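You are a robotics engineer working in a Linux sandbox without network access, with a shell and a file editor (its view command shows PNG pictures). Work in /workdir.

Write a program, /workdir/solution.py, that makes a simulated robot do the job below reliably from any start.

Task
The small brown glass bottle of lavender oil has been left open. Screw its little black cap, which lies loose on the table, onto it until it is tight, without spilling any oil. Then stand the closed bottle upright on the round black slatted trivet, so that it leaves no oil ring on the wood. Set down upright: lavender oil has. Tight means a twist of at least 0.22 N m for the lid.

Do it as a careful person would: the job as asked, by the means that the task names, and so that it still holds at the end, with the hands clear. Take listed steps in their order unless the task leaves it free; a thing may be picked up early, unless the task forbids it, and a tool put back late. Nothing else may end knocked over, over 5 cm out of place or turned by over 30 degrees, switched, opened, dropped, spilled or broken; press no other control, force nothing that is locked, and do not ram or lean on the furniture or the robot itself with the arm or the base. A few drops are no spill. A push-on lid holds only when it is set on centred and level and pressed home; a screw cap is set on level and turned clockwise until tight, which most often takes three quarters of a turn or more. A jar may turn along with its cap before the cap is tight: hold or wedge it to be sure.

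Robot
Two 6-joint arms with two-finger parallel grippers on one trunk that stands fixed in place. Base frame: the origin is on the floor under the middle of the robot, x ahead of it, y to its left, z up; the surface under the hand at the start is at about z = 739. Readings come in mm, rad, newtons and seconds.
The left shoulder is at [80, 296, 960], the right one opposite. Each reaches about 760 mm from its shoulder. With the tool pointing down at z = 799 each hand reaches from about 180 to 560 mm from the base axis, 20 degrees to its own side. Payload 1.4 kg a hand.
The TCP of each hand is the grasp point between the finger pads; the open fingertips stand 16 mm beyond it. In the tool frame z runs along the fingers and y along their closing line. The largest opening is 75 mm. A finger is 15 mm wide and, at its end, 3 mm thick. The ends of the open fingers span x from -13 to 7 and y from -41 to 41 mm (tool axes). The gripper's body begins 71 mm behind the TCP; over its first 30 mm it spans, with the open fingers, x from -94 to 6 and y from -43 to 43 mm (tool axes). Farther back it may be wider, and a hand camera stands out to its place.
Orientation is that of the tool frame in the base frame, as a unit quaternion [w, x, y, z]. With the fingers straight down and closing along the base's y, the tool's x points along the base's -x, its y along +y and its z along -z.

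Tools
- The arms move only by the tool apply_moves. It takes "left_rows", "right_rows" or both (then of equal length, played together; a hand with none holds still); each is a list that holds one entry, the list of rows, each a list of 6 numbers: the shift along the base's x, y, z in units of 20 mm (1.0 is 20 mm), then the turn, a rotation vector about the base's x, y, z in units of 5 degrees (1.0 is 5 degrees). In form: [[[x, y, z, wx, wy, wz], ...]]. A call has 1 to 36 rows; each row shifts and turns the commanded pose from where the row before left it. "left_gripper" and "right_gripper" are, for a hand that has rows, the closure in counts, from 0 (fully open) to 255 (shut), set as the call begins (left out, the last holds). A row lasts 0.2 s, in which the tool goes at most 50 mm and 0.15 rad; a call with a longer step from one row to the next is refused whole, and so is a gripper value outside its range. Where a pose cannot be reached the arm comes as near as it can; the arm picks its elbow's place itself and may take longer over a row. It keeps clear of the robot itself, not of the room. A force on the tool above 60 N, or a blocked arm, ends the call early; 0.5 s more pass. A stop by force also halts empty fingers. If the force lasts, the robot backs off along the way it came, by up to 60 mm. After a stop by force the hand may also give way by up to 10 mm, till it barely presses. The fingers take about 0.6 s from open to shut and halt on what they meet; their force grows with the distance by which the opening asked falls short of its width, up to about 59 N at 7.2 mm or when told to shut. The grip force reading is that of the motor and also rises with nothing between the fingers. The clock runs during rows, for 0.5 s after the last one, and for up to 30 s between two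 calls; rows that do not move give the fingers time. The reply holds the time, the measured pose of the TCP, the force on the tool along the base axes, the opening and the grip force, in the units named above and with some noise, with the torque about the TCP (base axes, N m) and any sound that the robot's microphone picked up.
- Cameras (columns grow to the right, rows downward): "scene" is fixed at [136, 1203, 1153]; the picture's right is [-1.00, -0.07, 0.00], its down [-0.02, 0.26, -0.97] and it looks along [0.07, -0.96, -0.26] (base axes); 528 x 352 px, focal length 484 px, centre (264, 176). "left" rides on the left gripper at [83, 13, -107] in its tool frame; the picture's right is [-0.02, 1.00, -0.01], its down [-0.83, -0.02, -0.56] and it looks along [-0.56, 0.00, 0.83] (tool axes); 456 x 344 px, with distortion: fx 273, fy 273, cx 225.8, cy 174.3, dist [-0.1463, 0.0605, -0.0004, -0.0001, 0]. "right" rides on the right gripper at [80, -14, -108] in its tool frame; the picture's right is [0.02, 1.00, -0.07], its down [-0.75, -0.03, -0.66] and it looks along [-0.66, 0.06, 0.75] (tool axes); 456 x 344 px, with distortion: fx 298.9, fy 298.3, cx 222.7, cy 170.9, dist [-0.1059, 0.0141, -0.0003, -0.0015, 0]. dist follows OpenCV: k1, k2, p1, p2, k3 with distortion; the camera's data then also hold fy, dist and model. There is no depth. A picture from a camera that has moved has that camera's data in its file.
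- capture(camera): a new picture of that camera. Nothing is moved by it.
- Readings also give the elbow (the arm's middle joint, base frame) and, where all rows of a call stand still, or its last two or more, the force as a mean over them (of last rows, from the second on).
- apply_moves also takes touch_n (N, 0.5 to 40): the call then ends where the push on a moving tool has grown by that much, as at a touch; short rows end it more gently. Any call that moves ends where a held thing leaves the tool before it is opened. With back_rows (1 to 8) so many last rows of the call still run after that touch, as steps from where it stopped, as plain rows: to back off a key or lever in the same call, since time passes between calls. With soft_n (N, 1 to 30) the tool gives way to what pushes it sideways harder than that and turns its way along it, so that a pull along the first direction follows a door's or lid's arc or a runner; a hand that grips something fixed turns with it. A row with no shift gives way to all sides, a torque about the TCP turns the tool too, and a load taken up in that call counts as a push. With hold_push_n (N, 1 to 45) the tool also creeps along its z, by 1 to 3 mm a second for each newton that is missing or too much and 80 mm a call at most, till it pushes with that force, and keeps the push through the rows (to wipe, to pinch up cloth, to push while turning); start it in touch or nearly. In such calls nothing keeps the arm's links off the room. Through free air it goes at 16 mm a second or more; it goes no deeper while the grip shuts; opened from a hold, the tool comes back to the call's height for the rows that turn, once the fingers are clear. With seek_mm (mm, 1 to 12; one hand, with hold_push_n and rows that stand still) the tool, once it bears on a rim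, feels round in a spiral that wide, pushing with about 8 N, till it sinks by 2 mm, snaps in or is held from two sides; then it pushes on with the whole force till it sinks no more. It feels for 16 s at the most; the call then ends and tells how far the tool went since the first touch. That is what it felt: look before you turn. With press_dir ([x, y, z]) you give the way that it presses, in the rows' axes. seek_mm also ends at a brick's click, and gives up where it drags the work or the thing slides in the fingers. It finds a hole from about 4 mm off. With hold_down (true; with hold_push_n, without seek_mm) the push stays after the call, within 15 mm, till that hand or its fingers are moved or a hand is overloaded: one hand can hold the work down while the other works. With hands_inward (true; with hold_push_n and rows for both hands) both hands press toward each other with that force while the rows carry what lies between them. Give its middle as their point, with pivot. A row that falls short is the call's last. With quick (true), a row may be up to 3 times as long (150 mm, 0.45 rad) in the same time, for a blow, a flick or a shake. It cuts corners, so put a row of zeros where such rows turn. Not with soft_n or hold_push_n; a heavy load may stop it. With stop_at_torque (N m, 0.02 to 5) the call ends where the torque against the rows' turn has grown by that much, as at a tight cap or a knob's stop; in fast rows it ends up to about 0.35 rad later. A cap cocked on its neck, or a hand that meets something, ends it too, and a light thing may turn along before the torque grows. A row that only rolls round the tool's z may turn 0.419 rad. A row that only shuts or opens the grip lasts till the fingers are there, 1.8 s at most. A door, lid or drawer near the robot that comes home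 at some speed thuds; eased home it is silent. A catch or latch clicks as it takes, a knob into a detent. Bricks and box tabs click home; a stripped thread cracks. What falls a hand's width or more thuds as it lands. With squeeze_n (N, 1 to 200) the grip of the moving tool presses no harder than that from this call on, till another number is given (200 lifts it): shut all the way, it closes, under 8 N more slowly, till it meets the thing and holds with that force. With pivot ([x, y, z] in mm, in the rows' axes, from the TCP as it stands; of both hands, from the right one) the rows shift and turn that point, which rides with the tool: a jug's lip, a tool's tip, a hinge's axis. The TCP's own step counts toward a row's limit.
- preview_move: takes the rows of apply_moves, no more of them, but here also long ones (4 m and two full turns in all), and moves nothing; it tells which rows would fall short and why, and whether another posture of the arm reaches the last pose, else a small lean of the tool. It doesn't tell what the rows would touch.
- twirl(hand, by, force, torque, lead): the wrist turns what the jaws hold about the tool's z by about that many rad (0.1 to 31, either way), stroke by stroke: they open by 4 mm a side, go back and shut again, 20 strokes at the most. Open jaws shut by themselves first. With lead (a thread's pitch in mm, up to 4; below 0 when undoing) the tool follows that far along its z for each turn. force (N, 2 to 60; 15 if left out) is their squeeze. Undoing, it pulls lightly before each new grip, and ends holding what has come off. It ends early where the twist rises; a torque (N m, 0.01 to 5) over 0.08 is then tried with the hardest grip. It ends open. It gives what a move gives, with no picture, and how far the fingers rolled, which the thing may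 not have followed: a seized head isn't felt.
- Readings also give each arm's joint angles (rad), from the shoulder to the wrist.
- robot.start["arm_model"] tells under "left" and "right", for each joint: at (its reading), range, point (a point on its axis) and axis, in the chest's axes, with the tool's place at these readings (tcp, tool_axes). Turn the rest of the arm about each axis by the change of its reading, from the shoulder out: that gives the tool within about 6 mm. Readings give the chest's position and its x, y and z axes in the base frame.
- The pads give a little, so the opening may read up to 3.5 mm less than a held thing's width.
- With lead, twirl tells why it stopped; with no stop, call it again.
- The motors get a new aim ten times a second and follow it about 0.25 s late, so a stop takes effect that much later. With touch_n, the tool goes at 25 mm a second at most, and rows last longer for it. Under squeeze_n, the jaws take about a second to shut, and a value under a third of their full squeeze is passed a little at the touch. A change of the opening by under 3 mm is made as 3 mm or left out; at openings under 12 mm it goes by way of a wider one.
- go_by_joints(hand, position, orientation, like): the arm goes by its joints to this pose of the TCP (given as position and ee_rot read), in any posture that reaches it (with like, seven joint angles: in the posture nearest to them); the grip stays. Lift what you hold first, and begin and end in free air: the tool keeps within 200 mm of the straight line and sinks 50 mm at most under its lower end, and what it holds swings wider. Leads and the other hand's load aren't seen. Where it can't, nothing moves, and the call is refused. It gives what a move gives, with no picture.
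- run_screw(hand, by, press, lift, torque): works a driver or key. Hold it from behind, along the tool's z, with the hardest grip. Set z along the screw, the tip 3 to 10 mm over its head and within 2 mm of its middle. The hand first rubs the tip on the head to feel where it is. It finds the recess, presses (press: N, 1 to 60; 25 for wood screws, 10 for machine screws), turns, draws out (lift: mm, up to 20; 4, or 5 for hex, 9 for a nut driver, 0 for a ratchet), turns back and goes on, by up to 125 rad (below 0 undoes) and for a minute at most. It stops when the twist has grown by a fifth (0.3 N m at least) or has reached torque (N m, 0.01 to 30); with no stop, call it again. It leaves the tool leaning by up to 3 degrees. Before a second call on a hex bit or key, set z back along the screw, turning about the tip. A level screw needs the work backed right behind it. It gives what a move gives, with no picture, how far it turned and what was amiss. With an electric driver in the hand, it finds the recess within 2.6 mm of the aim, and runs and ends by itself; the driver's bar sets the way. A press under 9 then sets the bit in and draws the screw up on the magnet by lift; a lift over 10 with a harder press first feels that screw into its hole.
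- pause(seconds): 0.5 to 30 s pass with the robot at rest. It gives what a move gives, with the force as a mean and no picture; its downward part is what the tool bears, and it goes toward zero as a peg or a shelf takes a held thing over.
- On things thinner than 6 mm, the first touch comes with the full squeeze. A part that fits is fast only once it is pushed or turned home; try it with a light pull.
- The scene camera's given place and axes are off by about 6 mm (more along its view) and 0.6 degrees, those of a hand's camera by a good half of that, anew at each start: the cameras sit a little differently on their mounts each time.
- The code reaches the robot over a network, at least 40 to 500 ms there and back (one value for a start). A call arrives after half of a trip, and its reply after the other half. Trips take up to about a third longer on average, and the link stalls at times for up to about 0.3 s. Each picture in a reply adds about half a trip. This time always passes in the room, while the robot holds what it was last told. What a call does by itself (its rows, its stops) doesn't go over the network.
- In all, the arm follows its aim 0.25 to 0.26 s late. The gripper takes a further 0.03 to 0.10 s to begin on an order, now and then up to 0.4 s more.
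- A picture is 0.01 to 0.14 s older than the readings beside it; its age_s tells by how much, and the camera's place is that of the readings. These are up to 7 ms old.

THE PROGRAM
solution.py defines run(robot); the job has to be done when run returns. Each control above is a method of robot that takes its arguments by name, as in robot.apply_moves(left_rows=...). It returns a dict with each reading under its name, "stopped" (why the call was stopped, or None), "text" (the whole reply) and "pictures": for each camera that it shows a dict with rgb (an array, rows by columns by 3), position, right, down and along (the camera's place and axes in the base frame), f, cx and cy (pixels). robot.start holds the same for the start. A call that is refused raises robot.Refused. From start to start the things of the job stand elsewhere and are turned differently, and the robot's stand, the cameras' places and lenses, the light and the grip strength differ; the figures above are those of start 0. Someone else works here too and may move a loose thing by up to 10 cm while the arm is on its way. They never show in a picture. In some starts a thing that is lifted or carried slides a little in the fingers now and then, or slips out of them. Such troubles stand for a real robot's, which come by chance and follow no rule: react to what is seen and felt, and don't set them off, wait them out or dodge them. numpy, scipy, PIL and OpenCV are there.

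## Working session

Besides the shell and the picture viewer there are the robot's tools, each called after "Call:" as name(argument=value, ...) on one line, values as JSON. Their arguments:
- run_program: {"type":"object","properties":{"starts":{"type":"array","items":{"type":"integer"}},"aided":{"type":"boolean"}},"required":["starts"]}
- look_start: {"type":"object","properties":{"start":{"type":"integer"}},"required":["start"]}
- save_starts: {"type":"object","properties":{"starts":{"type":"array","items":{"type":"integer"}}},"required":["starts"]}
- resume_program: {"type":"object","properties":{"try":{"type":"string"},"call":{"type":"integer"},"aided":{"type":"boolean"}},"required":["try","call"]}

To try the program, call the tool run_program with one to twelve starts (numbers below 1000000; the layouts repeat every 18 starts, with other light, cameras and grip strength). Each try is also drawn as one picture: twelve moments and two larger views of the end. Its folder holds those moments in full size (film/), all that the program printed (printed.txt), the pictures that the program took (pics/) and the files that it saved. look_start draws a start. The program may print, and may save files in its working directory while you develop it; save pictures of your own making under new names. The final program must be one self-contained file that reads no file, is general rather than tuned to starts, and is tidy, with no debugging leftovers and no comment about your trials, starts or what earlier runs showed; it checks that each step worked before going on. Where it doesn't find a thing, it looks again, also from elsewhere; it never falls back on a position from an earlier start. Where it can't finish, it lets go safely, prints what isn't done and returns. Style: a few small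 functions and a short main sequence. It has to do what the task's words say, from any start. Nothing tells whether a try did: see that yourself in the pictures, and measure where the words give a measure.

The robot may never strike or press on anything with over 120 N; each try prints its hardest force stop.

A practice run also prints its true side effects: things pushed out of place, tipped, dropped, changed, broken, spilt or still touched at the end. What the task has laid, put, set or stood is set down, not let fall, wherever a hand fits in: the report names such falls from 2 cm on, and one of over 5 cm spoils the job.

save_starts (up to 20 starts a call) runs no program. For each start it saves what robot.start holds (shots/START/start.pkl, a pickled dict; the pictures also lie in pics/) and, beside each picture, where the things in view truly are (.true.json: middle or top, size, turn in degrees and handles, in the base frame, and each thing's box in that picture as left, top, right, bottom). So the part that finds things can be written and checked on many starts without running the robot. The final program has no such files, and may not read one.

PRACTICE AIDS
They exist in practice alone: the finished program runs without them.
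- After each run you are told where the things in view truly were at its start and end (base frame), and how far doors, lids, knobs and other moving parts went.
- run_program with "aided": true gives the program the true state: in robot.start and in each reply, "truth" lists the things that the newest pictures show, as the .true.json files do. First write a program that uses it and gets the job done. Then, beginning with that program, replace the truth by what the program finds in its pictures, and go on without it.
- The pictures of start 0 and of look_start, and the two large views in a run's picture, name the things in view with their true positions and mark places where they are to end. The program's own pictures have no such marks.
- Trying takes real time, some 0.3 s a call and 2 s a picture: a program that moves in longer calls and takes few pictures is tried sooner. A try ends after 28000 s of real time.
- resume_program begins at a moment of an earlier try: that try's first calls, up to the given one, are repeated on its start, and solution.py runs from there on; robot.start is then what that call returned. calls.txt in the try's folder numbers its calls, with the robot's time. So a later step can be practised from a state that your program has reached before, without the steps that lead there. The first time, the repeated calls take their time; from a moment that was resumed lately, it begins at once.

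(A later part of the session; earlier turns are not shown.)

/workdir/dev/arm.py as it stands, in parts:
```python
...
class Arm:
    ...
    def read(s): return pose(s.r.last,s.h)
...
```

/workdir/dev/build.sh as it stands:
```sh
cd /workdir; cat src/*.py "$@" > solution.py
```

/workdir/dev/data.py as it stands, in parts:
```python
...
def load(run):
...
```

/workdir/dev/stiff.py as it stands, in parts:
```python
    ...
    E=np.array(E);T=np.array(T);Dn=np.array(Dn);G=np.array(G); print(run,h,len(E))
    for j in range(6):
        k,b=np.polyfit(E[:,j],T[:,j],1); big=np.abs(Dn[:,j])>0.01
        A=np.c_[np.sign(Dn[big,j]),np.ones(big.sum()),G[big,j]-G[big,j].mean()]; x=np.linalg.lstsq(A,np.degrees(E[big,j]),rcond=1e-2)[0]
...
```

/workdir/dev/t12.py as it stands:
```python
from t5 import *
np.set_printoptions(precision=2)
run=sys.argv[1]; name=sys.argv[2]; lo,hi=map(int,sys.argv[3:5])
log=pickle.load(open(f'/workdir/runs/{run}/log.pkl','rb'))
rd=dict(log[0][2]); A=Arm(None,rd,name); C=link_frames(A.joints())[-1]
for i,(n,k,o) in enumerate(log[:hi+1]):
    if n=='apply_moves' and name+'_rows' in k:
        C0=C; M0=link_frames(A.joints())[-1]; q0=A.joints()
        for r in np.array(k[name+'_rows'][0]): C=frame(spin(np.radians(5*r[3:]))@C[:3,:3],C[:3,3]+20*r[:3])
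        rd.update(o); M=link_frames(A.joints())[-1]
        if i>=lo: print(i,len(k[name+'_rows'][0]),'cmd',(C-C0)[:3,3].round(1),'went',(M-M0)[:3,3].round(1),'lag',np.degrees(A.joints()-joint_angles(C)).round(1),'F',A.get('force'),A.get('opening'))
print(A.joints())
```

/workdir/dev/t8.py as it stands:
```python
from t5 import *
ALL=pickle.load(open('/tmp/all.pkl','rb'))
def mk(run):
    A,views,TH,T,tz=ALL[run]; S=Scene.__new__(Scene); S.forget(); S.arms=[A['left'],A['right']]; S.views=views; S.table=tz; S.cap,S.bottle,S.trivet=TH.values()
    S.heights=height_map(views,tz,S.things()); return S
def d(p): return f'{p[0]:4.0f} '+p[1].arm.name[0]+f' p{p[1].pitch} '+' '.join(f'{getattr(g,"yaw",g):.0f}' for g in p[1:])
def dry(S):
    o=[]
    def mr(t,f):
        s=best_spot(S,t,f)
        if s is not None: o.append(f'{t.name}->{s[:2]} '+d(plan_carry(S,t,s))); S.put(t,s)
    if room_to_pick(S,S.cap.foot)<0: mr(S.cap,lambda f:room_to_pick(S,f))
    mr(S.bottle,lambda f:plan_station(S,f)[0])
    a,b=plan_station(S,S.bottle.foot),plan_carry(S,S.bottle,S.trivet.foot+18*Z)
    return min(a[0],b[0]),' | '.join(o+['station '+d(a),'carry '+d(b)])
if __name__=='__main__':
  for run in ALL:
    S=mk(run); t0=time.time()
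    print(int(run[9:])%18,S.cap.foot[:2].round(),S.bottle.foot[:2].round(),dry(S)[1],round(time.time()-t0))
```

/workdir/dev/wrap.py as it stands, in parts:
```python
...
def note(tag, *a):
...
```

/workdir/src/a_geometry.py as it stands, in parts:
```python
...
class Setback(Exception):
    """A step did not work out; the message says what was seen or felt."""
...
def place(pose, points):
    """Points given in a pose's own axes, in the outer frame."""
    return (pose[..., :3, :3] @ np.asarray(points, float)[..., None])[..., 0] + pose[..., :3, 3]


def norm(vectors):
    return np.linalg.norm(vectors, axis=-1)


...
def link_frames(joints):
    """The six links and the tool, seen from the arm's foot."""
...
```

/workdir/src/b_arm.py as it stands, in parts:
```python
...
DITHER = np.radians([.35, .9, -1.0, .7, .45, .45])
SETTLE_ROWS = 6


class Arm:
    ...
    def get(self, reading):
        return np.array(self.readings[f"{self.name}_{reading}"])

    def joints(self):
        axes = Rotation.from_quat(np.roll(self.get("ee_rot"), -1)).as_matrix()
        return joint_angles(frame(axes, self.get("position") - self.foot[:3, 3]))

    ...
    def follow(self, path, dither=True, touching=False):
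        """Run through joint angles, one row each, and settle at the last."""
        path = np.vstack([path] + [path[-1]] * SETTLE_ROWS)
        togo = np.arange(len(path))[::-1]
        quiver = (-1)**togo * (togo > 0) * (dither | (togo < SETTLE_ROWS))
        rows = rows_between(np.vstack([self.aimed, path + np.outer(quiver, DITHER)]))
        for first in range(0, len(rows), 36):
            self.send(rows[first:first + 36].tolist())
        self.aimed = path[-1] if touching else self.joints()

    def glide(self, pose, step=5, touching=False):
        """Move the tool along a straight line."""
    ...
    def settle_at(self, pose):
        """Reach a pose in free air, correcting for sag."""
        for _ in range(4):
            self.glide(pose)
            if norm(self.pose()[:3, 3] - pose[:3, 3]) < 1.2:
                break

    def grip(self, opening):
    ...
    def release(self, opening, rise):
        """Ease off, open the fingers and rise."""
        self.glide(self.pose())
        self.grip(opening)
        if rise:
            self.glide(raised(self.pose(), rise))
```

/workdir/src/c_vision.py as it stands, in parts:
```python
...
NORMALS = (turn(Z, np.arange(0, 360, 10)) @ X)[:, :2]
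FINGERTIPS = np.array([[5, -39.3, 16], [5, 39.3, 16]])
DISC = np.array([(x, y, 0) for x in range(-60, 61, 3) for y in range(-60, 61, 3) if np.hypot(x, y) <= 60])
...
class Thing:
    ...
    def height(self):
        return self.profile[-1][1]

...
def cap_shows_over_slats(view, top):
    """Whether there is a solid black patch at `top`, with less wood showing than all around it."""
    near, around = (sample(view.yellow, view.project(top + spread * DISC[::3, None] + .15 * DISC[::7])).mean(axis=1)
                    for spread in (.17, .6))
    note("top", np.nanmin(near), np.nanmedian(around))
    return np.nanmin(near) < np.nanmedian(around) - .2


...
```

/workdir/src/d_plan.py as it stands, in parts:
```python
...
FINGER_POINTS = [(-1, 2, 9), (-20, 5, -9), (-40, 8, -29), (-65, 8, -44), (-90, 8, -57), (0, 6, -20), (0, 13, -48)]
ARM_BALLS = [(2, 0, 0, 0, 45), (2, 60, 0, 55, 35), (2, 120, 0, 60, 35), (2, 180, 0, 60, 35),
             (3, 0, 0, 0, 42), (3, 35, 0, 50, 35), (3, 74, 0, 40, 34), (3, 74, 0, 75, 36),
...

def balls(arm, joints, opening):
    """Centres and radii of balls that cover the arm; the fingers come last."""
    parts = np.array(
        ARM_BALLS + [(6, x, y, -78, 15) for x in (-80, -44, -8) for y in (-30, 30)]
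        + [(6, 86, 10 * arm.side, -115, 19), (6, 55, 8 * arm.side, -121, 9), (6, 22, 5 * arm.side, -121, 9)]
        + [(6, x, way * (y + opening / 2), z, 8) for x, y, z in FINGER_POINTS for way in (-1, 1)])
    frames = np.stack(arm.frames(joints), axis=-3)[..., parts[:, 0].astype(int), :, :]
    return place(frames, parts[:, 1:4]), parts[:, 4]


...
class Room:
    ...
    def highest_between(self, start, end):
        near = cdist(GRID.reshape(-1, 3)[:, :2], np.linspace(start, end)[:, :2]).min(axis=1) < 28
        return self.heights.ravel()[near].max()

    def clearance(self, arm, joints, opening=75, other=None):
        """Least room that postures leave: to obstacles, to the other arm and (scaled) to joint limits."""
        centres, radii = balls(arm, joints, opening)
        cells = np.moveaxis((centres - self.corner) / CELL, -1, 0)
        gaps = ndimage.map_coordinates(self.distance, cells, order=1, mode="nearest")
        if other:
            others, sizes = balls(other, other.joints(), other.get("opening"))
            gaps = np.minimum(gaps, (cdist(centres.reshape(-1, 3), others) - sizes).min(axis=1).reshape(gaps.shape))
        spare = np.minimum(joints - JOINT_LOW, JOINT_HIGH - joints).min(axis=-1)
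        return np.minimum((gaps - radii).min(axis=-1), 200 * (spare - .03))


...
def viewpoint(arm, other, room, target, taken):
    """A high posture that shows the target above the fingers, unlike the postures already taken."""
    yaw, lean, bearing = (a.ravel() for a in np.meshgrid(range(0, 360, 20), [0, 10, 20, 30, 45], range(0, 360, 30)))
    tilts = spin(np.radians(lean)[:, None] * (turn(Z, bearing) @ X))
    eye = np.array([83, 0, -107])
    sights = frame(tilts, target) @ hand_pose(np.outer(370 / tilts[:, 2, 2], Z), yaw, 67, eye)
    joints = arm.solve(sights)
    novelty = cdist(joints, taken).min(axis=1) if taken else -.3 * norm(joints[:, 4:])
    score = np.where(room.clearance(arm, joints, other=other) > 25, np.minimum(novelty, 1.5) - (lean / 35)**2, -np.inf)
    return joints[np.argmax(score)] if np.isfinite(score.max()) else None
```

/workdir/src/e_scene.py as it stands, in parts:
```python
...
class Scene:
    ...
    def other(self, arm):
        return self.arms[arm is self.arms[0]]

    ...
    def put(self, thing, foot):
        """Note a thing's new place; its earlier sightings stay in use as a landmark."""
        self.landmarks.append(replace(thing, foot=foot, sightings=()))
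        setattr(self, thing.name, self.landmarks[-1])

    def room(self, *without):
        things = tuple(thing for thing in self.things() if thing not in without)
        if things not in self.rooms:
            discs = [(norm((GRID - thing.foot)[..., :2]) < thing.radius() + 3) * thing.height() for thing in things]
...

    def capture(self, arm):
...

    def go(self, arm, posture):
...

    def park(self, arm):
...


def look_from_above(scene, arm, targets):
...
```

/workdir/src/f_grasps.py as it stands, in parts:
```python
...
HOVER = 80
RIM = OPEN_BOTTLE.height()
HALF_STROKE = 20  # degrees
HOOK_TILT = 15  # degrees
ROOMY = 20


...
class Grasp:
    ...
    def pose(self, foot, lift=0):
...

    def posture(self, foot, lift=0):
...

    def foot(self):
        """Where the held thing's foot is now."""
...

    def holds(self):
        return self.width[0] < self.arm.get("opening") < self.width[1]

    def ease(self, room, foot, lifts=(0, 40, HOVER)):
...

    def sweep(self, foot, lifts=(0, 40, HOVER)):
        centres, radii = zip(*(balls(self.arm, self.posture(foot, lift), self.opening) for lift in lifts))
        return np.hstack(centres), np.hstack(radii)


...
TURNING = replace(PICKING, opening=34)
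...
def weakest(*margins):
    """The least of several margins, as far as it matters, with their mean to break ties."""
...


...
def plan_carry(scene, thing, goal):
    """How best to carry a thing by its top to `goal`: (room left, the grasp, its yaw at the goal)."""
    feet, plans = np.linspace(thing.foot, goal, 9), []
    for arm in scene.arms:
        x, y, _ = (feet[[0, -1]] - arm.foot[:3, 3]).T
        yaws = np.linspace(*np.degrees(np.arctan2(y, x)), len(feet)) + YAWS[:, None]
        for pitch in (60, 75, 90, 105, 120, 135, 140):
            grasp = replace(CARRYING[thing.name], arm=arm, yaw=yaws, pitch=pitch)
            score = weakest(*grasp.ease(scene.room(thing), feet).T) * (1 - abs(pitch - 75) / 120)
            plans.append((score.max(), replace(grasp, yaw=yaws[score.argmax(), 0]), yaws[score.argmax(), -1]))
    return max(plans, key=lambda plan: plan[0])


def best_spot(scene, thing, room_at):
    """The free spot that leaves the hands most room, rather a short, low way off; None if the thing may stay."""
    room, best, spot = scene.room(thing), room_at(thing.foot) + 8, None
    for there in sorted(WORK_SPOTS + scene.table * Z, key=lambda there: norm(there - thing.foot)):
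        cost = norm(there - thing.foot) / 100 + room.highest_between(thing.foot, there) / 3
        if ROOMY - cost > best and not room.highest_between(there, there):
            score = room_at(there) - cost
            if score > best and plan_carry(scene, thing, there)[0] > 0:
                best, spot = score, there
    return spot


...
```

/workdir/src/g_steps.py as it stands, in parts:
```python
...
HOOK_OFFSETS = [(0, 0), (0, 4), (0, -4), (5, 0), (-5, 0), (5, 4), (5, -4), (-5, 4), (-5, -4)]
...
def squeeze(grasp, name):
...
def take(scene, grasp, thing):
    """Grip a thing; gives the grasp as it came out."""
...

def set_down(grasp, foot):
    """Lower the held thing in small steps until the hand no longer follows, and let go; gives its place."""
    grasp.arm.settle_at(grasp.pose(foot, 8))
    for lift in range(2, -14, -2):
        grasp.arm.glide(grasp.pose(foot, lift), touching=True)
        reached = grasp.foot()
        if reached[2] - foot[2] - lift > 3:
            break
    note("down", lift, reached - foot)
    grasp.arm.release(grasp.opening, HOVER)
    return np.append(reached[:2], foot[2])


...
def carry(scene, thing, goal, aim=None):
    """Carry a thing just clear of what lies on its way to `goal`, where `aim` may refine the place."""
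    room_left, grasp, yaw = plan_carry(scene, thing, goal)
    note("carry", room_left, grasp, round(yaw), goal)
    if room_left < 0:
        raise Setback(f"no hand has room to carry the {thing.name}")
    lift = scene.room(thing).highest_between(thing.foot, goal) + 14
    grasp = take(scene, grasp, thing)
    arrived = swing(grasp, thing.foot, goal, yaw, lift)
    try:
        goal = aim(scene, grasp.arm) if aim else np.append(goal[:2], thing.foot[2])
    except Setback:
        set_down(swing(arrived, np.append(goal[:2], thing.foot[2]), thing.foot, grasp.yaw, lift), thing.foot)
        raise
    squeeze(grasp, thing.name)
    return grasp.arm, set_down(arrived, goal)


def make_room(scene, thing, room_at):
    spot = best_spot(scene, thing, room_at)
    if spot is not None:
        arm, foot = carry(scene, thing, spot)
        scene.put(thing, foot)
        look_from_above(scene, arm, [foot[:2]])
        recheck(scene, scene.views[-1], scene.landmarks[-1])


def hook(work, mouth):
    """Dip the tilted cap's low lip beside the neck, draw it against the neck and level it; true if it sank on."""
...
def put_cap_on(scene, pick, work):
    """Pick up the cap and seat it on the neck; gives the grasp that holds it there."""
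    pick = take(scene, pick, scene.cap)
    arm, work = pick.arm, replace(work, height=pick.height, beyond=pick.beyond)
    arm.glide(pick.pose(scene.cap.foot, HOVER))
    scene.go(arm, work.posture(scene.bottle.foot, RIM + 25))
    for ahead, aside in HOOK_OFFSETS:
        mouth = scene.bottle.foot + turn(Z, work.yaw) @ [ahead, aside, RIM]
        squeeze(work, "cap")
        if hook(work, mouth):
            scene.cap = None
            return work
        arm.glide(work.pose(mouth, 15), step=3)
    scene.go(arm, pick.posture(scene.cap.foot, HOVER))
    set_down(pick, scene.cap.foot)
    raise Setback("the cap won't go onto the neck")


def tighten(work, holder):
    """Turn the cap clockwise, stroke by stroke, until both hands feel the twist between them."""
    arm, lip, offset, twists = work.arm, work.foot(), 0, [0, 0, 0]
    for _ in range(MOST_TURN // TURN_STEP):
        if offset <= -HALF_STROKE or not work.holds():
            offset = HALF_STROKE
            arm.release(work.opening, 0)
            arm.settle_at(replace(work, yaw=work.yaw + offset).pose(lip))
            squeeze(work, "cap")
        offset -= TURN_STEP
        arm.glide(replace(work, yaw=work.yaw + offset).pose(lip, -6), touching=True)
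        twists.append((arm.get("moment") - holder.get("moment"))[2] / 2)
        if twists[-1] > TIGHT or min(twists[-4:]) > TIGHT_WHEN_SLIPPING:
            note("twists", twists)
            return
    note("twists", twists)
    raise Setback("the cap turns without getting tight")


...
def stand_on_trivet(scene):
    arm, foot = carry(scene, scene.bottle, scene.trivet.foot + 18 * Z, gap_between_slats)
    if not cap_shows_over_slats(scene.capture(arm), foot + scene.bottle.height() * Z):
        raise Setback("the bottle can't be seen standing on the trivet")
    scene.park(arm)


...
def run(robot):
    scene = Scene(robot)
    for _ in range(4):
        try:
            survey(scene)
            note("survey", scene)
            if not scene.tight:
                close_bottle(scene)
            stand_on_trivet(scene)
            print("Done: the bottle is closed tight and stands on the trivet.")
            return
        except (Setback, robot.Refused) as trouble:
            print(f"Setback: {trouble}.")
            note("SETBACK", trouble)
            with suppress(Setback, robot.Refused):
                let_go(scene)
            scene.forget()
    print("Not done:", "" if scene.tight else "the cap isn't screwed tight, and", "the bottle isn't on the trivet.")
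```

```bash
cd /workdir && cp -r src /tmp/src_v024 && python - <<'E'
import re
def sub(f,a,b,n=1):
    s=open('src/'+f).read(); assert s.count(a)>=1,(f,a); open('src/'+f,'w').write(s.replace(a,b) if n==0 else s.replace(a,b,n))
# --- arm
sub('b_arm.py','''SETTLE_ROWS = 6
''','''SETTLING, SETTLING_FAR_OUT = np.ones(5), np.linspace(2, .6, 14)
''')
sub('b_arm.py','''        path = np.vstack([path] + [path[-1]] * SETTLE_ROWS)
        togo = np.arange(len(path))[::-1]
        quiver = (-1)**togo * (togo > 0) * (dither | (togo < SETTLE_ROWS))
''','''        settling = SETTLING_FAR_OUT if norm(link_frames(path[-1])[-1][:2, 3]) > 540 else SETTLING
        quiver = np.concatenate([np.full(len(path), dither), settling, [0]])
        quiver[-2::-2] *= -1
        path = np.vstack([path] + [path[-1]] * (len(settling) + 1))
''')
sub('b_arm.py','''            if norm(self.pose()[:3, 3] - pose[:3, 3]) < 1.2:
                break
''','''            miss = norm(self.pose()[:3, 3] - pose[:3, 3])
            if miss < 1.2:
                break
        if miss > 12:
            raise Setback(f"the {self.name} hand stays {miss:.0f} mm short of its aim")
''')
# --- guard between the arms
sub('d_plan.py','''ARM_BALLS = [(2, 0, 0, 0, 45), (2, 60''','''ARM_BALLS = [(1, 0, 0, 150, 35), (2, 0, 0, 0, 45), (2, 60''')
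sub('d_plan.py','''

def balls(arm, joints, opening):
    """Centres and radii of balls that cover the arm; the fingers come last."""''','''GUARD = 42  # the robot refuses to bring an upper arm or forearm any nearer to the other arm


def balls(arm, joints, opening, guard=0):
    """Centres and radii of balls that cover the arm."""''')
sub('d_plan.py','''parts[:, 1:4]), parts[:, 4]''','''parts[:, 1:4]), parts[:, 4] + guard * (parts[:, 0] < 3)''')
sub('d_plan.py','''        gaps = ndimage.map_coordinates(self.distance, cells, order=1, mode="nearest")
        if other:
            others, sizes = balls(other, other.joints(), other.get("opening"))
            gaps = np.minimum(gaps, (cdist(centres.reshape(-1, 3), others) - sizes).min(axis=1).reshape(gaps.shape))
''','''        gaps = ndimage.map_coordinates(self.distance, cells, order=1, mode="nearest") - radii
        if other:
            others, sizes = balls(other, other.joints(), other.get("opening"), GUARD)
            spans = (cdist(centres.reshape(-1, 3), others) - sizes).min(axis=1).reshape(gaps.shape)
            gaps = np.minimum(gaps, spans - sizes)
''')
sub('d_plan.py','''np.minimum((gaps - radii).min(axis=-1), 200''','''np.minimum(gaps.min(axis=-1), 200''')
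sub('d_plan.py','''    eye = np.array([83, 0, -107])
''','')
sub('d_plan.py','yaw, 67, eye)','yaw, 67, EYE)')
sub('c_vision.py','''FINGERTIPS =''','''EYE = np.array([83, 0, -107])
FINGERTIPS =''')
sub('f_grasps.py','self.posture(foot, lift), self.opening) for lift in lifts))','self.posture(foot, lift), self.opening, GUARD) for lift in lifts))')
# --- room thresholds
sub('f_grasps.py','''ROOMY = 20
''','''ROOMY, CRAMPED = 20, -10  # obstacles are reckoned larger than they are, so a slight overlap is still free
''')
sub('f_grasps.py','''            score = weakest(*grasp.ease(scene.room(thing), feet).T) * (1 - abs(pitch - 75) / 120)
''','''            score = weakest(*grasp.ease(scene.room(thing), feet).T)
            score -= np.maximum(score, 0) * abs(pitch - 75) / 120
''')
sub('f_grasps.py','''            if score > best and plan_carry(scene, thing, there)[0] > 0:
                best, spot = score, there''','''            if score > best:
                score += 4 * min(plan_carry(scene, thing, there)[0], 0)
            if score > best:
                best, spot = score, there''')
sub('f_grasps.py','''    def holds(self):''','''    def lookout(self, foot):
        """The place nearest to `foot` where the robot's beam isn't in the camera's way."""
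        return foot + X * max(0, 190 - place(self.pose(foot), EYE)[0])

    def holds(self):''')
sub('g_steps.py','if room_left < 0:','if room_left < CRAMPED:',0)
s=open('src/g_steps.py').read()
a=s.index('def set_down'); b=s.index('def make_room')
s=s[:a]+'''def touch_down(grasp, foot):
    """Lower the held thing in small steps until the hand no longer follows; gives where its foot seems to be."""
    grasp.arm.settle_at(grasp.pose(foot, 15))
    for lift in np.arange(8, -16, -2.5):
        grasp.arm.glide(grasp.pose(foot, lift), touching=True)
        if grasp.foot()[2] - foot[2] - lift > 5:
            break
    note("down", lift, grasp.foot() - foot)
    return grasp.foot()


def set_down(grasp, foot):
    """Stand the held thing at `foot` and let go; gives its place."""
    reached = touch_down(grasp, foot)
    grasp.arm.release(grasp.opening, HOVER)
    return np.append(reached[:2], foot[2])


def swing(grasp, start, end, yaw):
    """Carry the held thing upright, its foot going from `start` to `end`; gives the grasp as it ends."""
    for share in np.linspace(0, 1, 2 + int(norm(end - start) / 100)):
        turned = replace(grasp, yaw=grasp.yaw + share * (yaw - grasp.yaw))
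        grasp.arm.glide(turned.pose(start + share * (end - start)))
    return turned


def carry(scene, thing, goal, aim=None):
    """Carry a thing just clear of what lies on its way to `goal`, where `aim` may refine the place."""
    room_left, grasp, yaw = plan_carry(scene, thing, goal)
    note("carry", room_left, grasp, round(yaw), goal)
    if room_left < CRAMPED:
        raise Setback(f"no hand has room to carry the {thing.name}")
    hurdle = scene.room(thing).highest_between(thing.foot, goal)
    grasp = take(scene, grasp, thing)
    start = thing.foot + Z * (hurdle + 28 if hurdle else 16)
    end = np.append(replace(grasp, yaw=yaw).lookout(goal)[:2], start[2])
    arrived = swing(grasp, start, end, yaw)
    try:
        goal = aim(scene, grasp.arm) if aim else np.append(goal[:2], thing.foot[2])
    except Setback:
        set_down(swing(arrived, end, start, grasp.yaw), thing.foot)
        raise
    squeeze(grasp, thing.name)
    return arrived, set_down(arrived, goal)


'''+s[b:]
open('src/g_steps.py','w').write(s)
sub('g_steps.py','''        arm, foot = carry(scene, thing, spot)
        scene.put(thing, foot)
        look_from_above(scene, arm, [foot[:2]])''','''        grasp, foot = carry(scene, thing, spot)
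        scene.put(thing, foot)
        look_from_above(scene, grasp.arm, [foot[:2]])''')
sub('g_steps.py','''    arm, foot = carry(scene, scene.bottle, scene.trivet.foot + 18 * Z, gap_between_slats)
    if not cap_shows_over_slats(scene.capture(arm), foot + scene.bottle.height() * Z):
        raise Setback("the bottle can't be seen standing on the trivet")
    scene.park(arm)''','''    grasp, foot = carry(scene, scene.bottle, scene.trivet.foot + 18 * Z, gap_between_slats)
    grasp.arm.glide(grasp.pose(grasp.lookout(foot), HOVER))
    if not cap_shows_over_slats(scene.capture(grasp.arm), foot + scene.bottle.height() * Z):
        raise Setback("the bottle can't be seen standing on the trivet")
    scene.park(grasp.arm)''')
sub('g_steps.py','''    scene.go(arm, work.posture(scene.bottle.foot, RIM + 25))
    for ahead, aside in HOOK_OFFSETS:''','''    scene.go(arm, work.posture(scene.bottle.foot, RIM + 30))
    rim = scene.bottle.foot + RIM * Z - 8 * work.ahead()
    work.height += (touch_down(work, rim) - rim)[2]
    for ahead, aside in HOOK_OFFSETS:''')
sub('g_steps.py','''        squeeze(work, "cap")
        if hook(work, mouth):
            scene.cap = None
            return work
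        arm.glide(work.pose(mouth, 15), step=3)
    scene.go(''','''        arm.glide(work.pose(mouth - 5 * work.ahead(), 15), step=3)
        squeeze(work, "cap")
        if hook(work, mouth):
            scene.cap = None
            return work
    arm.glide(work.pose(rim, 30))
    scene.go(''')
sub('g_steps.py','''            offset = HALF_STROKE
''','''            offset, work.height = HALF_STROKE, TURNING.height
''')
sub('g_steps.py','range(4):\n        try','range(6):\n        try')
sub('g_steps.py','''    print("Not done:", "" if scene.tight else "the cap isn't screwed tight, and", "the bottle isn't on the trivet.")''','''    print(f"Not done: the cap {'is' if scene.tight else 'is not'} screwed tight; the bottle is not on the trivet.")''')
E
cd dev && time python t8.py
```

```text
1 [200. -81.] [ 450. -173.] bottle->[290. -30.]   16 r p75 288 320 | station   10 l p40 250 140 130 | carry   22 l p75 235 274 10
0 [ 222. -111.] [384.  47.] bottle->[260.  30.]   22 l p75 262 247 | station   13 l p40 250 220 140 | carry   22 l p75 87 144 11
2 [ 216. -107.] [ 337. -105.] bottle->[290. -90.]   22 l p75 234 231 | station   13 l p40 240 110 130 | carry   22 l p75 221 238 10
4 [ 217. -160.] [ 272. -173.] bottle->[ 290. -120.]   22 r p75 101 108 | station   13 l p40 240 120 120 | carry   22 l p75 219 238 10
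5 [ 251. -118.] [ 302. -110.] bottle->[320. -60.]   22 r p75 108 113 | station   14 l p40 250 110 130 | carry   22 l p75 226 269 13
6 [ 211. -142.] [ 417. -176.] bottle->[ 290. -150.]   22 r p75 299 313 | station    1 l p40 240 110 140 | carry   22 l p75 227 241 8
8 [ 230. -135.] [ 271. -190.] bottle->[ 320. -120.]   22 r p75 268 275 | station   13 l p40 240 120 120 | carry   22 l p75 232 256 12
9 [216. -55.] [448. -82.] bottle->[350.   0.]   22 r p75 319 336 | station   13 l p40 260 130 140 | carry   22 l p75 44 94 12
12 [ 218. -101.] [ 462. -102.] bottle->[320. -90.]   22 r p75 316 329 | station    6 l p40 250 120 140 | carry   22 l p75 234 251 11
14 [271. -22.] [491. -92.] bottle->[260.  30.]   11 l p135 108 97 | station   13 l p40 260 120 140 | carry   22 l p75 217 257 12
15 [ 231. -109.] [ 246. -172.] bottle->[320. -60.]   22 l p75 222 236 | station   13 l p40 250 110 130 | carry   22 l p75 226 260 11
17 [685.  24.] [589.  81.] cap->[560. -60.]    0 r p140 207 206 | bottle->[440. -60.]    5 l p120 167 147 | station   10 l p40 250 90 120 | carry   13 r p105 222 186 13
real	2m17.901s
user	2m2.990s
sys	0m15.028s
```

```bash
cd /workdir && cat > dev/ed.py <<'E'
def sub(f,a,b,n=1):
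    f='/workdir/src/'+f
    s=open(f).read(); assert s.count(a)>=1,(f,a); open(f,'w').write(s.replace(a,b) if n==0 else s.replace(a,b,n))
def cut(f,a,b,new):
    f='/workdir/src/'+f
    s=open(f).read(); i=s.index(a); j=s.index(b,i) if b else len(s); open(f,'w').write(s[:i]+new+s[j:])
E
cat > dev/nt.sh <<'E'
# compact notes: nt.sh run_glob
for r in /workdir/runs/$1; do echo "== ${r##*/}"; grep -v -E 'recheck . (bottle|cap) (1|0\.[89])' $r/notes.txt | sed -E 's/ +/ /g; s/\[ /[/g' | awk '/^!!/{if(n++>1)next}1' | cut -c1-${2:-170}; done
E
cd dev && python - <<'E'
from ed import *
sub('f_grasps.py','max(0, 190 - place','max(0, 165 - place')
sub('g_steps.py','''    grasp.arm.glide(grasp.pose(grasp.lookout(foot), HOVER))
''','')
sub('g_steps.py','return arrived, set_down','return grasp.arm, set_down')
sub('g_steps.py','grasp, foot = carry','arm, foot = carry',0)
sub('g_steps.py','look_from_above(scene, grasp.arm, [foot','look_from_above(scene, arm, [foot')
sub('g_steps.py','cap_shows_over_slats(scene.capture(grasp.arm)','cap_shows_over_slats(scene.capture(arm)')
sub('g_steps.py','''trivet")
    scene.park(grasp.arm)''','''trivet")
    scene.park(arm)''')
sub('g_steps.py','''    rim = scene.bottle.foot + RIM''','''    squeeze(work, "cap")
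    rim = scene.bottle.foot + RIM''')
E
cd .. && bash dev/build.sh dev/wrap.py && python -c "import ast;ast.parse(open('solution.py').read())"
```

```text
(no output)
```

Call:
run_program(starts=[133,136,161], aided=true)

```text
start 133: the program ran to its end; ended at 765 s after 272 calls; force stops 0; side effects: none; picture: runs/026_start133/film.png
truly, at the start (base frame, mm): lavender oil bottle middle [344.0, -199.0, 783.0], turned 133.0 degrees; trivet top [312.0, 45.0, 762.0], turned -82.0 degrees; trivet middle [312.0, 45.0, 752.0], turned -82.0 degrees; lid middle [264.0, -117.0, 752.0], turned 49.0 degrees; wooden spoon middle [579.0, -352.0, 905.0], turned -146.0 degrees; small cooking pot middle [535.0, -359.0, 854.0], turned 90.0 degrees; double hot plate plug middle [614.0, -5.0, 795.0], turned 0.0 degrees; double hot plate cord middle [572.0, -122.0, 752.0]; double hot plate middle [553.0, -501.0, 776.0], turned 97.0 degrees; wooden spoon middle [599.0, -617.0, 905.0], turned -152.0 degrees
truly, at the end (base frame, mm): lavender oil bottle middle [305.0, 39.0, 802.0], turned 173.0 degrees; trivet top [312.0, 45.0, 762.0], turned -82.0 degrees; wooden spoon middle [579.0, -352.0, 905.0], turned -146.0 degrees; small cooking pot middle [535.0, -359.0, 854.0], turned 90.0 degrees; lid middle [305.0, 39.0, 836.0], turned 157.0 degrees; trivet middle [312.0, 45.0, 752.0], turned -82.0 degrees; double hot plate middle [553.0, -501.0, 776.0], turned 97.0 degrees; double hot plate cord middle [572.0, -122.0, 752.0]; wooden spoon middle [599.0, -617.0, 905.0], turned -152.0 degrees; wide cooking pot middle [570.0, -643.0, 854.0], turned 90.0 degrees
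Done: the bottle is closed tight and stands on the trivet.

start 136: the program ran to its end; ended at 927 s after 350 calls; force stops 0; side effects: none; picture: runs/026_start136/film.png
truly, at the start (base frame, mm): lavender oil bottle middle [291.0, -144.0, 780.0], turned 30.0 degrees; trivet top [193.0, 169.0, 758.0], turned -77.0 degrees; wooden spoon middle [570.0, -288.0, 902.0], turned -140.0 degrees; small cooking pot middle [527.0, -299.0, 851.0], turned 96.0 degrees; lid middle [232.0, -87.0, 749.0], turned 154.0 degrees; trivet middle [193.0, 169.0, 749.0], turned -77.0 degrees; double hot plate middle [561.0, -438.0, 773.0], turned 104.0 degrees; double hot plate plug middle [565.0, 62.0, 792.0], turned 6.0 degrees; double hot plate cord middle [537.0, -59.0, 749.0]; wooden spoon middle [619.0, -548.0, 902.0], turned -146.0 degrees; wide cooking pot middle [594.0, -577.0, 851.0], turned 96.0 degrees
truly, at the end (base frame, mm): lavender oil bottle middle [184.0, 168.0, 798.0], turned 50.0 degrees; trivet top [193.0, 169.0, 758.0], turned -77.0 degrees; wooden spoon middle [570.0, -288.0, 902.0], turned -140.0 degrees; small cooking pot middle [527.0, -299.0, 851.0], turned 96.0 degrees; lid middle [184.0, 168.0, 833.0], turned -85.0 degrees; glass water bottle middle [264.0, -564.0, 884.0], turned 68.0 degrees; trivet middle [193.0, 169.0, 749.0], turned -77.0 degrees; double hot plate middle [561.0, -438.0, 773.0], turned 104.0 degrees; wooden spoon middle [619.0, -548.0, 902.0], turned -146.0 degrees; wide cooking pot middle [594.0, -577.0, 851.0], turned 96.0 degrees; spray bottle middle [419.0, -645.0, 782.0], turned 36.0 degrees; double hot plate plug middle [565.0, 62.0, 792.0], turned 6.0 degrees; double hot plate cord middle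 [537.0, -59.0, 749.0]; plant oils leaflet middle [-9.0, -438.0, 740.0], its own corners [[84.0, -542.0, 740.0], [107.0, -358.0, 740.0], [-102.0, -333.0, 740.0], [-124.0, -517.0, 740.0]], 100% lying open
truly, parts that move: spray button slides from 0 (shut) to 5 (open) mm: -0 at the start, -0 to -0 on the way, -0 at the end
Setback: the right arm was stopped (stopped in row 7 (right hand): the held thing left the tool; the commanded pose is now the measured one).
Done: the bottle is closed tight and stands on the trivet.

start 161: the program ran to its end; ended at 1937 s after 557 calls; force stops 0; side effects: none; picture: runs/026_start161/film.png
truly, at the start (base frame, mm): lavender oil bottle middle [585.0, 78.0, 783.0], turned -174.0 degrees; trivet top [572.0, -341.0, 761.0], turned -37.0 degrees; double hot plate plug middle [330.0, -81.0, 795.0], turned 178.0 degrees; wooden spoon middle [373.0, 266.0, 905.0], turned 32.0 degrees; small cooking pot middle [416.0, 271.0, 855.0], turned -92.0 degrees; double hot plate cord middle [374.0, 35.0, 753.0]; right heat knob middle [287.0, 322.0, 772.0], turned to 0.0 degrees (shut 0.0, open 130.0); double hot plate middle [402.0, 413.0, 776.0], turned -84.0 degrees; trivet middle [572.0, -341.0, 752.0], turned -37.0 degrees; jar lid middle [325.0, -537.0, 864.0], turned -102.0 degrees; jam jar middle [325.0, -537.0, 804.0], turned -102.0 degrees
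truly, at the end (base frame, mm): lavender oil bottle middle [581.0, -329.0, 801.0], turned -40.0 degrees; trivet top [572.0, -341.0, 761.0], turned -37.0 degrees; wooden spoon middle [373.0, 266.0, 905.0], turned 32.0 degrees; small cooking pot middle [416.0, 271.0, 855.0], turned -92.0 degrees; jar lid middle [325.0, -537.0, 864.0], turned -102.0 degrees; double hot plate middle [402.0, 413.0, 776.0], turned -84.0 degrees; lid middle [581.0, -329.0, 835.0], turned 8.0 degrees; jam jar middle [325.0, -537.0, 804.0], turned -102.0 degrees; double hot plate plug middle [330.0, -81.0, 795.0], turned 178.0 degrees; trivet middle [572.0, -341.0, 752.0], turned -37.0 degrees; double hot plate cord middle [374.0, 35.0, 753.0]
truly, parts that move: right heat knob turns from 0 (shut) to 130 (open) degrees: 0 at the start, 0 to 0 on the way, 0 at the end; left heat knob turns from 0 (shut) to 130 (open) degrees: 0 at the start, 0 to 0 on the way, 0 at the end; spray button slides from 0 (shut) to 5 (open) mm: -0 at the start, -0 to -0 on the way, -0 at the end
Setback: the right hand stays 18 mm short of its aim.
Setback: the left hand stays 17 mm short of its aim.
Setback: the left hand has no hold of the bottle.
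Setback: the bottle isn't where it was.
Done: the bottle is closed tight and stands on the trivet.
```

```bash
cd /workdir; bash dev/nt.sh '026*'
```

```text
== 026_start133
20 support [3. 3.8 0.8 4.9]
45 survey cap[263.5 -118.5 740.1] n13 e[-0.5 -1.5 -2.9] bottle[343.2 -201.5 740.1] n11 e[-0.8 -2.5 -2.9] trivet[312.5 44.2 740.1] n14 e[0.5 -0.8 -2.4]
45 carry 22 r p75 y229 251 [230. -150. 740.1]
54 took r [-0.3 -0.2 67.3] op 17.0 Fz -0.3 B[343. -198. 743.] t1 y133.0
66 down -4.5 [-0.4 -0.8 0.5]
72 station -4 r p40 y90 l p73 y210 l p73 y210
84 recheck l bottle 0.72 s1.01 [-0.2 0.2 0. ]
94 recheck r bottle 0.78 s1.01 [-0. -0.1 0. ]
100 took r [1.4 1.1 32.1] op 30.9 Fz 0.0 B[232. -149. 743.] t0 y156.0
114 took l [1.2 -1.5 6.2] op 22.4 Fz 0.5 C[265. -119. 744.] t0 y49.0
128 down -7.0 [1.9 -3.5 0.4]
134 hook l [3.5 3.2 15.3] op 22.4 Fz -0.2 B[232. -149. 743.] t0 y156.0 C[235. -145. 833.] t15 y50.0
139 sank [-0.7 -1. -11.4]
232 twists 285 max free 0.11 11 6 6 36 17 68
240 carry 22 l p75 y221 245 [312.4 44. 757.5]
250 took l [0.6 -0.5 68.3] op 22.4 Fz 0.7 B[237. -148. 743.] t0 y150.0
256 recheck l trivet 0.89 s1.03 [-0.4 -0.4 0. ]
267 down -4.5 [1.3 -3.9 0.7]
271 top 0.05484867 0.644144
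== 026_start136
20 support [4. 1.7 0.8 1. ]
41 survey cap[234.5 -83.7 738.2] n12 e[2.5 3.3 -1.8] bottle[294.1 -141.2 738.2] n11 e[3.1 2.8 -1.8] trivet[193.7 173.6 738.2] n4 e[0.7 4.6 -1.3]
41 carry 22 r p75 y284 296 [320. -30. 738.2]
56 took r [1.4 0.9 69.4] op 16.5 Fz 0.3 B[292. -144. 740.] t1 y30.0
!! 59 ['stopped in row 7 (right hand): the held thing left the tool; the commanded pose is now the measured one']
59 SETBACK the right arm was stopped (stopped in row 7 (right hand): the held thing left the tool; the commanded pose is now the measured one)
84 support [1. 1. 0.7 1.1]
107 survey cap[232.5 -83.7 736.9] n9 e[0.5 3.3 -3.1] bottle[297.3 -121.4 736.9] n9 e[1.3 3.6 -3.1] trivet[190.8 171.9 736.9] n5 e[-2.2 2.9 -2.6]
107 carry 22 l p75 y229 238 [320. -30. 736.9]
123 took l [0.5 -1.9 71.1] op 16.8 Fz 1.0 B[296. -125. 740.] t1 y32.0
135 down -7.0 [3. -3.7 -0.7]
141 station 14 l p40 y250 r p73 y110 r p73 y130
168 took l [-0.2 0.7 32.4] op 30.9 Fz 1.7 B[321. -37. 740.] t0 y41.0
178 took r [1. 1. 4.2] op 22.5 Fz 0.6 C[234. -87. 740.] t0 y154.0
190 down -4.5 [0.1 1.7 1.1]
193 hook r [2.6 -3. 15.7] op 22.5 Fz -0.7 B[321. -37. 740.] t0 y41.0 C[327. -42. 830.] t15 y177.0
198 sank [0. 4.1 -0.4]
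204 hook r [2.8 -3.1 16.5] op 22.5 Fz -0.7 B[320. -35. 740.] t0 y41.0 C[324. -45. 831.] t15 y178.0
209 sank [1.8 5.3 -11.8]
306 twists 270 max free 0.06 -1 2 2 1 5 53
314 carry 13 l p90 y168 176 [191.4 174.4 752.8]
331 took l [5.5 -0.5 68.4] op 22.5 Fz 1.1 B[319. -35. 740.] t0 y41.0
337 recheck l trivet 0.39 s0.94 [1.3 -2.3 0. ]
345 down -4.5 [0.9 -0.6 2.1]
349 top 0.19926839 0.5222223
== 026_start161
20 support [2. 3.6 0. 0.8]
44 survey cap[686.5 22.8 745.6] n8 e[5.5 0.8 2.6] bottle[590.5 79.5 745.6] n12 e[5.5 1.5 2.6] trivet[576.8 -341.8 745.6] n4 e[4.8 -0.8 2.1]
44 carry -7 r p140 y207 200 [560. -120. 745.6]
45 way [31.3 -8.4 -8.4]
51 SETBACK the right hand stays 18 mm short of its aim
55 way [-20.7 -20.7 41.7]
76 support [2. 2. 0. 0.4]
101 survey cap[688.6 23.2 746.6] n9 e[7.6 1.2 3.6] bottle[590.7 80.2 746.6] n9 e[5.7 2.2 3.6] trivet[579.4 -344.4 746.6] n4 e[7.4 -3.4 3.1]
101 carry -10 l p140 y156 140 [530. -90. 746.6]
102 way [25.8 -7.2 -7.2]
107 SETBACK the left hand stays 17 mm short of its aim
111 way [-26.4 -26.4 25.4]
133 support [2. 2. 0. 0.4]
158 survey cap[688.9 25.8 747.2] n10 e[7.9 3.8 4.2] bottle[590.5 81.7 747.2] n9 e[5.5 3.7 4.2] trivet[580.3 -341.8 747.2] n2 e[8.3 -0.8 3.7]
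158 carry -10 l p140 y156 140 [530. -90. 747.2]
159 way [23.7 -4.2 -4.2]
175 took l [9.4 -1.9 24.4] op 22.4 Fz 3.2 C[681. 20. 743.] t0 y-50.0
194 down -14.5 [2.2 -1.3 -8.8]
200 carry 8 l p120 y168 149 [470. -60. 747.2]
218 SETBACK the left hand has no hold of the bottle
243 support [3. 1.8 0. 0.4]
270 survey cap[526.5 -92.5 740.8] n10 e[2.5 -0.5 -2.2] bottle[604.7 72.3 740.8] n8 e[3.7 1.3 -2.2] trivet[574.8 -343.1 740.8] n5 e[2.8 -2.1 -2.7]
270 carry 9 l p135 y167 149 [470. -60. 740.8]
281 took l [4.6 -1.7 72. ] op 17.0 Fz 0.1 B[601. 72. 743.] t0 y15.0
295 down -4.5 [1.9 -2.6 1.3]
301 station 6 l p40 y250 r p73 y90 r p73 y110
333 took l [2. -1.5 37.7] op 30.3 Fz 0.9 B[472. -60. 744.] t0 y-4.0
349 took r [0.8 0.6 8. ] op 22.4 Fz 0.9 C[525. -92. 743.] t0 y-66.0
360 down -4.5 [0.9 2.6 1. ]
365 hook r [0.9 -3.3 17.2] op 22.4 Fz -0.6 B[473. -60. 743.] t0 y-4.0 C[473. -65. 832.] t15 y-46.0
370 sank [2.1 3.2 -11.8]
466 twists 275 max free 0.06 2 4 0 2 29 57
474 carry 14 r p120 y140 105 [575.5 -341.9 758.4]
478 recheck r bottle 0.47 s0.98 [0.3 1.2 0. ]
478 SETBACK the bottle isn't where it was
499 support [0. 0. 1.9 0.9]
520 survey bottle[477.3 -58.3 741.8] n7 e[4.3 -0.3 -1.2] trivet[576.5 -344. 741.8] n7 e[4.5 -3. -1.7]
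520 carry 20 r p75 y100 65 [576.5 -344. 759.8]
534 took r [-1.9 -0.7 65.2] op 22.8 Fz -0.4 B[472. -59. 743.] t0 y-6.0
541 recheck r trivet 0.64 s1.06 [1.2 0.8 0. ]
552 down -4.5 [2.1 1.3 0.6]
556 top 0.019076305 0.577248
```

```bash
cd /workdir/dev && python t12.py 026_start161 right 46 53 | cut -c1-150;  python t12.py 026_start161 left 103 107| cut -c1-150; python t12.py 026_start161 left 165 178| cut -c1-150; python - <<'E'
import pickle
L=pickle.load(open('/workdir/runs/026_start161/log.pkl','rb'))
m=L[0][2]['arm_model']['left']; print([(j['at'],j['range']) for j in m['joints']] if 'joints' in m else m.keys())
print(L[51][2]['right_joint angles'],L[107][2]['left_joint angles'])
E
```

```text
46 36 cmd [ 342.4  342.  -152.2] went [ 343.2  343.8 -154.3] lag [ 0.3  3.8 -7.4  3.9 -0.1  0.1] F [-2.6 -0.6  0. ] 55.1
47 1 cmd [-2.2  2.8 -3.2] went [-0.1  1.9  1.8] lag [ 0.2  3.  -6.5  3.2 -0.4 -0. ] F [-0.2 -0.2  0.9] 55.1
48 16 cmd [-2.2 -0.8 -3.2] went [ -5.1  -1.8 -14.3] lag [ 0.2  1.  -0.5  0.3 -0.3 -0. ] F [ 6.1  2.9 -0.9] 55.1
49 18 cmd [ 2.9  1.1 11.1] went [ 2.4  1.4 14.2] lag [ 0.2 -0.2  1.3 -0.5 -0.1 -0.1] F [-8.  -5.  -0.9] 55.1
50 16 cmd [ 0.5 -0.3 -3.1] went [ 2.1 -1.7  4.9] lag [ 0.  -1.1  1.6 -0.5 -0.1 -0.1] F [-7.2 -2.7  1.1] 55.1
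51 17 cmd [-1.6  1.4 -8. ] went [ -4.5  -0.2 -26. ] lag [-0.   0.6  1.4 -0.3 -0.   0.1] F [ 1.6  0.3 -1.1] 55.1
53 16 cmd [-0.1 -0.   0.1] went [ 3.   1.  14.9] lag [-0.  -0.2  0.3  0.2  0.  -0.1] F [-3.8 -1.5  0.8] 55.1
[ 0.49  1.36 -1.17  0.48 -0.    0.03]
103 34 cmd [ 350.7 -287.6 -170.3] went [ 351.8 -287.3 -171.5] lag [-0.   0.1  0.1 -0.1 -0.1 -0.1] F [-4.8  1.2  0.2] 55.1
104 16 cmd [-1.  -0.2  1.1] went [-3.7 -0.1 -5.5] lag [-0.   0.2  1.  -0.3 -0.3 -0.2] F [-7.2  3.7 -0.1] 55.1
105 17 cmd [ 2.7 -0.1  6.6] went [1.3 0.5 1.8] lag [-0.  -0.   2.2 -0.9 -0.4 -0. ] F [ 8.4 -2.8 -2.7] 55.1
106 17 cmd [ 1.4 -0.6  4.8] went [ 6.4 -1.2 22.2] lag [ 0.  -0.2 -0.4  0.3 -0.1 -0.2] F [-7.3  2.7  1.2] 55.1
107 19 cmd [ -5.    0.6 -17.4] went [ -9.9   1.5 -33.2] lag [-0.  -0.9  3.8 -1.9 -0.4 -0. ] F [ 8.4 -3.6 -2.3] 55.1
[-0.41  1.35 -1.09  0.52 -0.02 -0.02]
165 16 cmd [-0.7 -1.2  1.4] went [-0.2 -2.2  6.1] lag [-0.   0.8 -0.5  0.4 -0.3 -0.3] F [ 5.4 -3.3 -1.4] 55.1
166 27 cmd [ -1.5   0.9 -59.7] went [ -0.6   0.1 -54. ] lag [-0.   0.4 -0.6  0.5 -0.5 -0.1] F [ 0.9 -0.3 -0.3] 55.1
167 17 cmd [-0.9  0.8 -5.7] went [ -2.5   2.  -12.2] lag [-0.   0.6  0.3 -0.2 -0.2 -0.2] F [ 5.3 -2.4 -0.7] 55.1
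168 17 cmd [ 1.6 -1.2  6.5] went [ 3.9 -1.7 15.1] lag [ 0.   0.4 -1.   0.9 -0.2 -0.4] F [-6.   3.2  1.6] 55.1
169 17 cmd [-2.3  0.5 -8.6] went [ -4.3   3.4 -18. ] lag [ 0.2  0.6  0.4 -0.2 -0.3 -0.3] F [-8.1  1.7  0.4] 55.1
170 18 cmd [ 1.6 -2.9 -9.6] went [ 3.7 -6.1 -1.6] lag [ 0.   0.1 -0.1 -0.1 -0.3 -0.2] F [ 6.6 -3.4 -1. ] 55.1
171 17 cmd [-2.1  3.2 -8. ] went [ 0.4  1.9 -3.3] lag [-0.  -0.  -0.5 -0.3 -0.2 -0.1] F [ 2.8 -0.7  1.2] 54.9
172 17 cmd [-2.5  1.3 -4.7] went [-1.1 -1.   0.1] lag [-0.1 -0.6 -0.  -0.9 -0.3  0. ] F [ 9.4 -4.1 -0.1] 54.9
173 17 cmd [-1.4  2.3 -4.8] went [ 1.4  1.7 -0.6] lag [-0.  -0.8 -0.2 -1.3 -0.5  0.1] F [-10.1   4.2   3. ] 54.9
174 18 cmd [ -2.9   0.5 -10.2] went [ 2.1 -0.3  0.4] lag [ 0.  -1.1 -1.3 -0.9 -0.3  0. ] F [-7.3  2.7  3.5] 55.1
175 2 cmd [0. 0. 0.] went [0.7 0.5 0.2] lag [ 0.  -0.7 -2.3 -0.2 -0.1  0.1] F [-7.5  3.4  3.2] 22.4
177 19 cmd [-0.1 -1.1 16.5] went [-7.3  1.6  3.2] lag [ 0.1 -0.  -1.7  0.3 -0.3 -0.3] F [-9.5  4.8  3. ] 22.4
178 35 cmd [-72.3 -58.8  14.6] went [-77.5 -54.7   0.9] lag [ 0.2  0.3  0.1 -0.1 -0.4 -0.2] F [ 2.7 -1.6 -0.5] 22.4
[-0.53  1.14 -0.46  0.11 -0.03 -0.02]
dict_keys(['at', 'range', 'point', 'axis', 'slides', 'tcp', 'tool_axes'])
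[0.487, 1.375, 0.0, 0.403, 0.482, 1.574, 0.03] [0.408, 1.361, 0.0, 0.464, 0.531, 1.548, 0.019]
```

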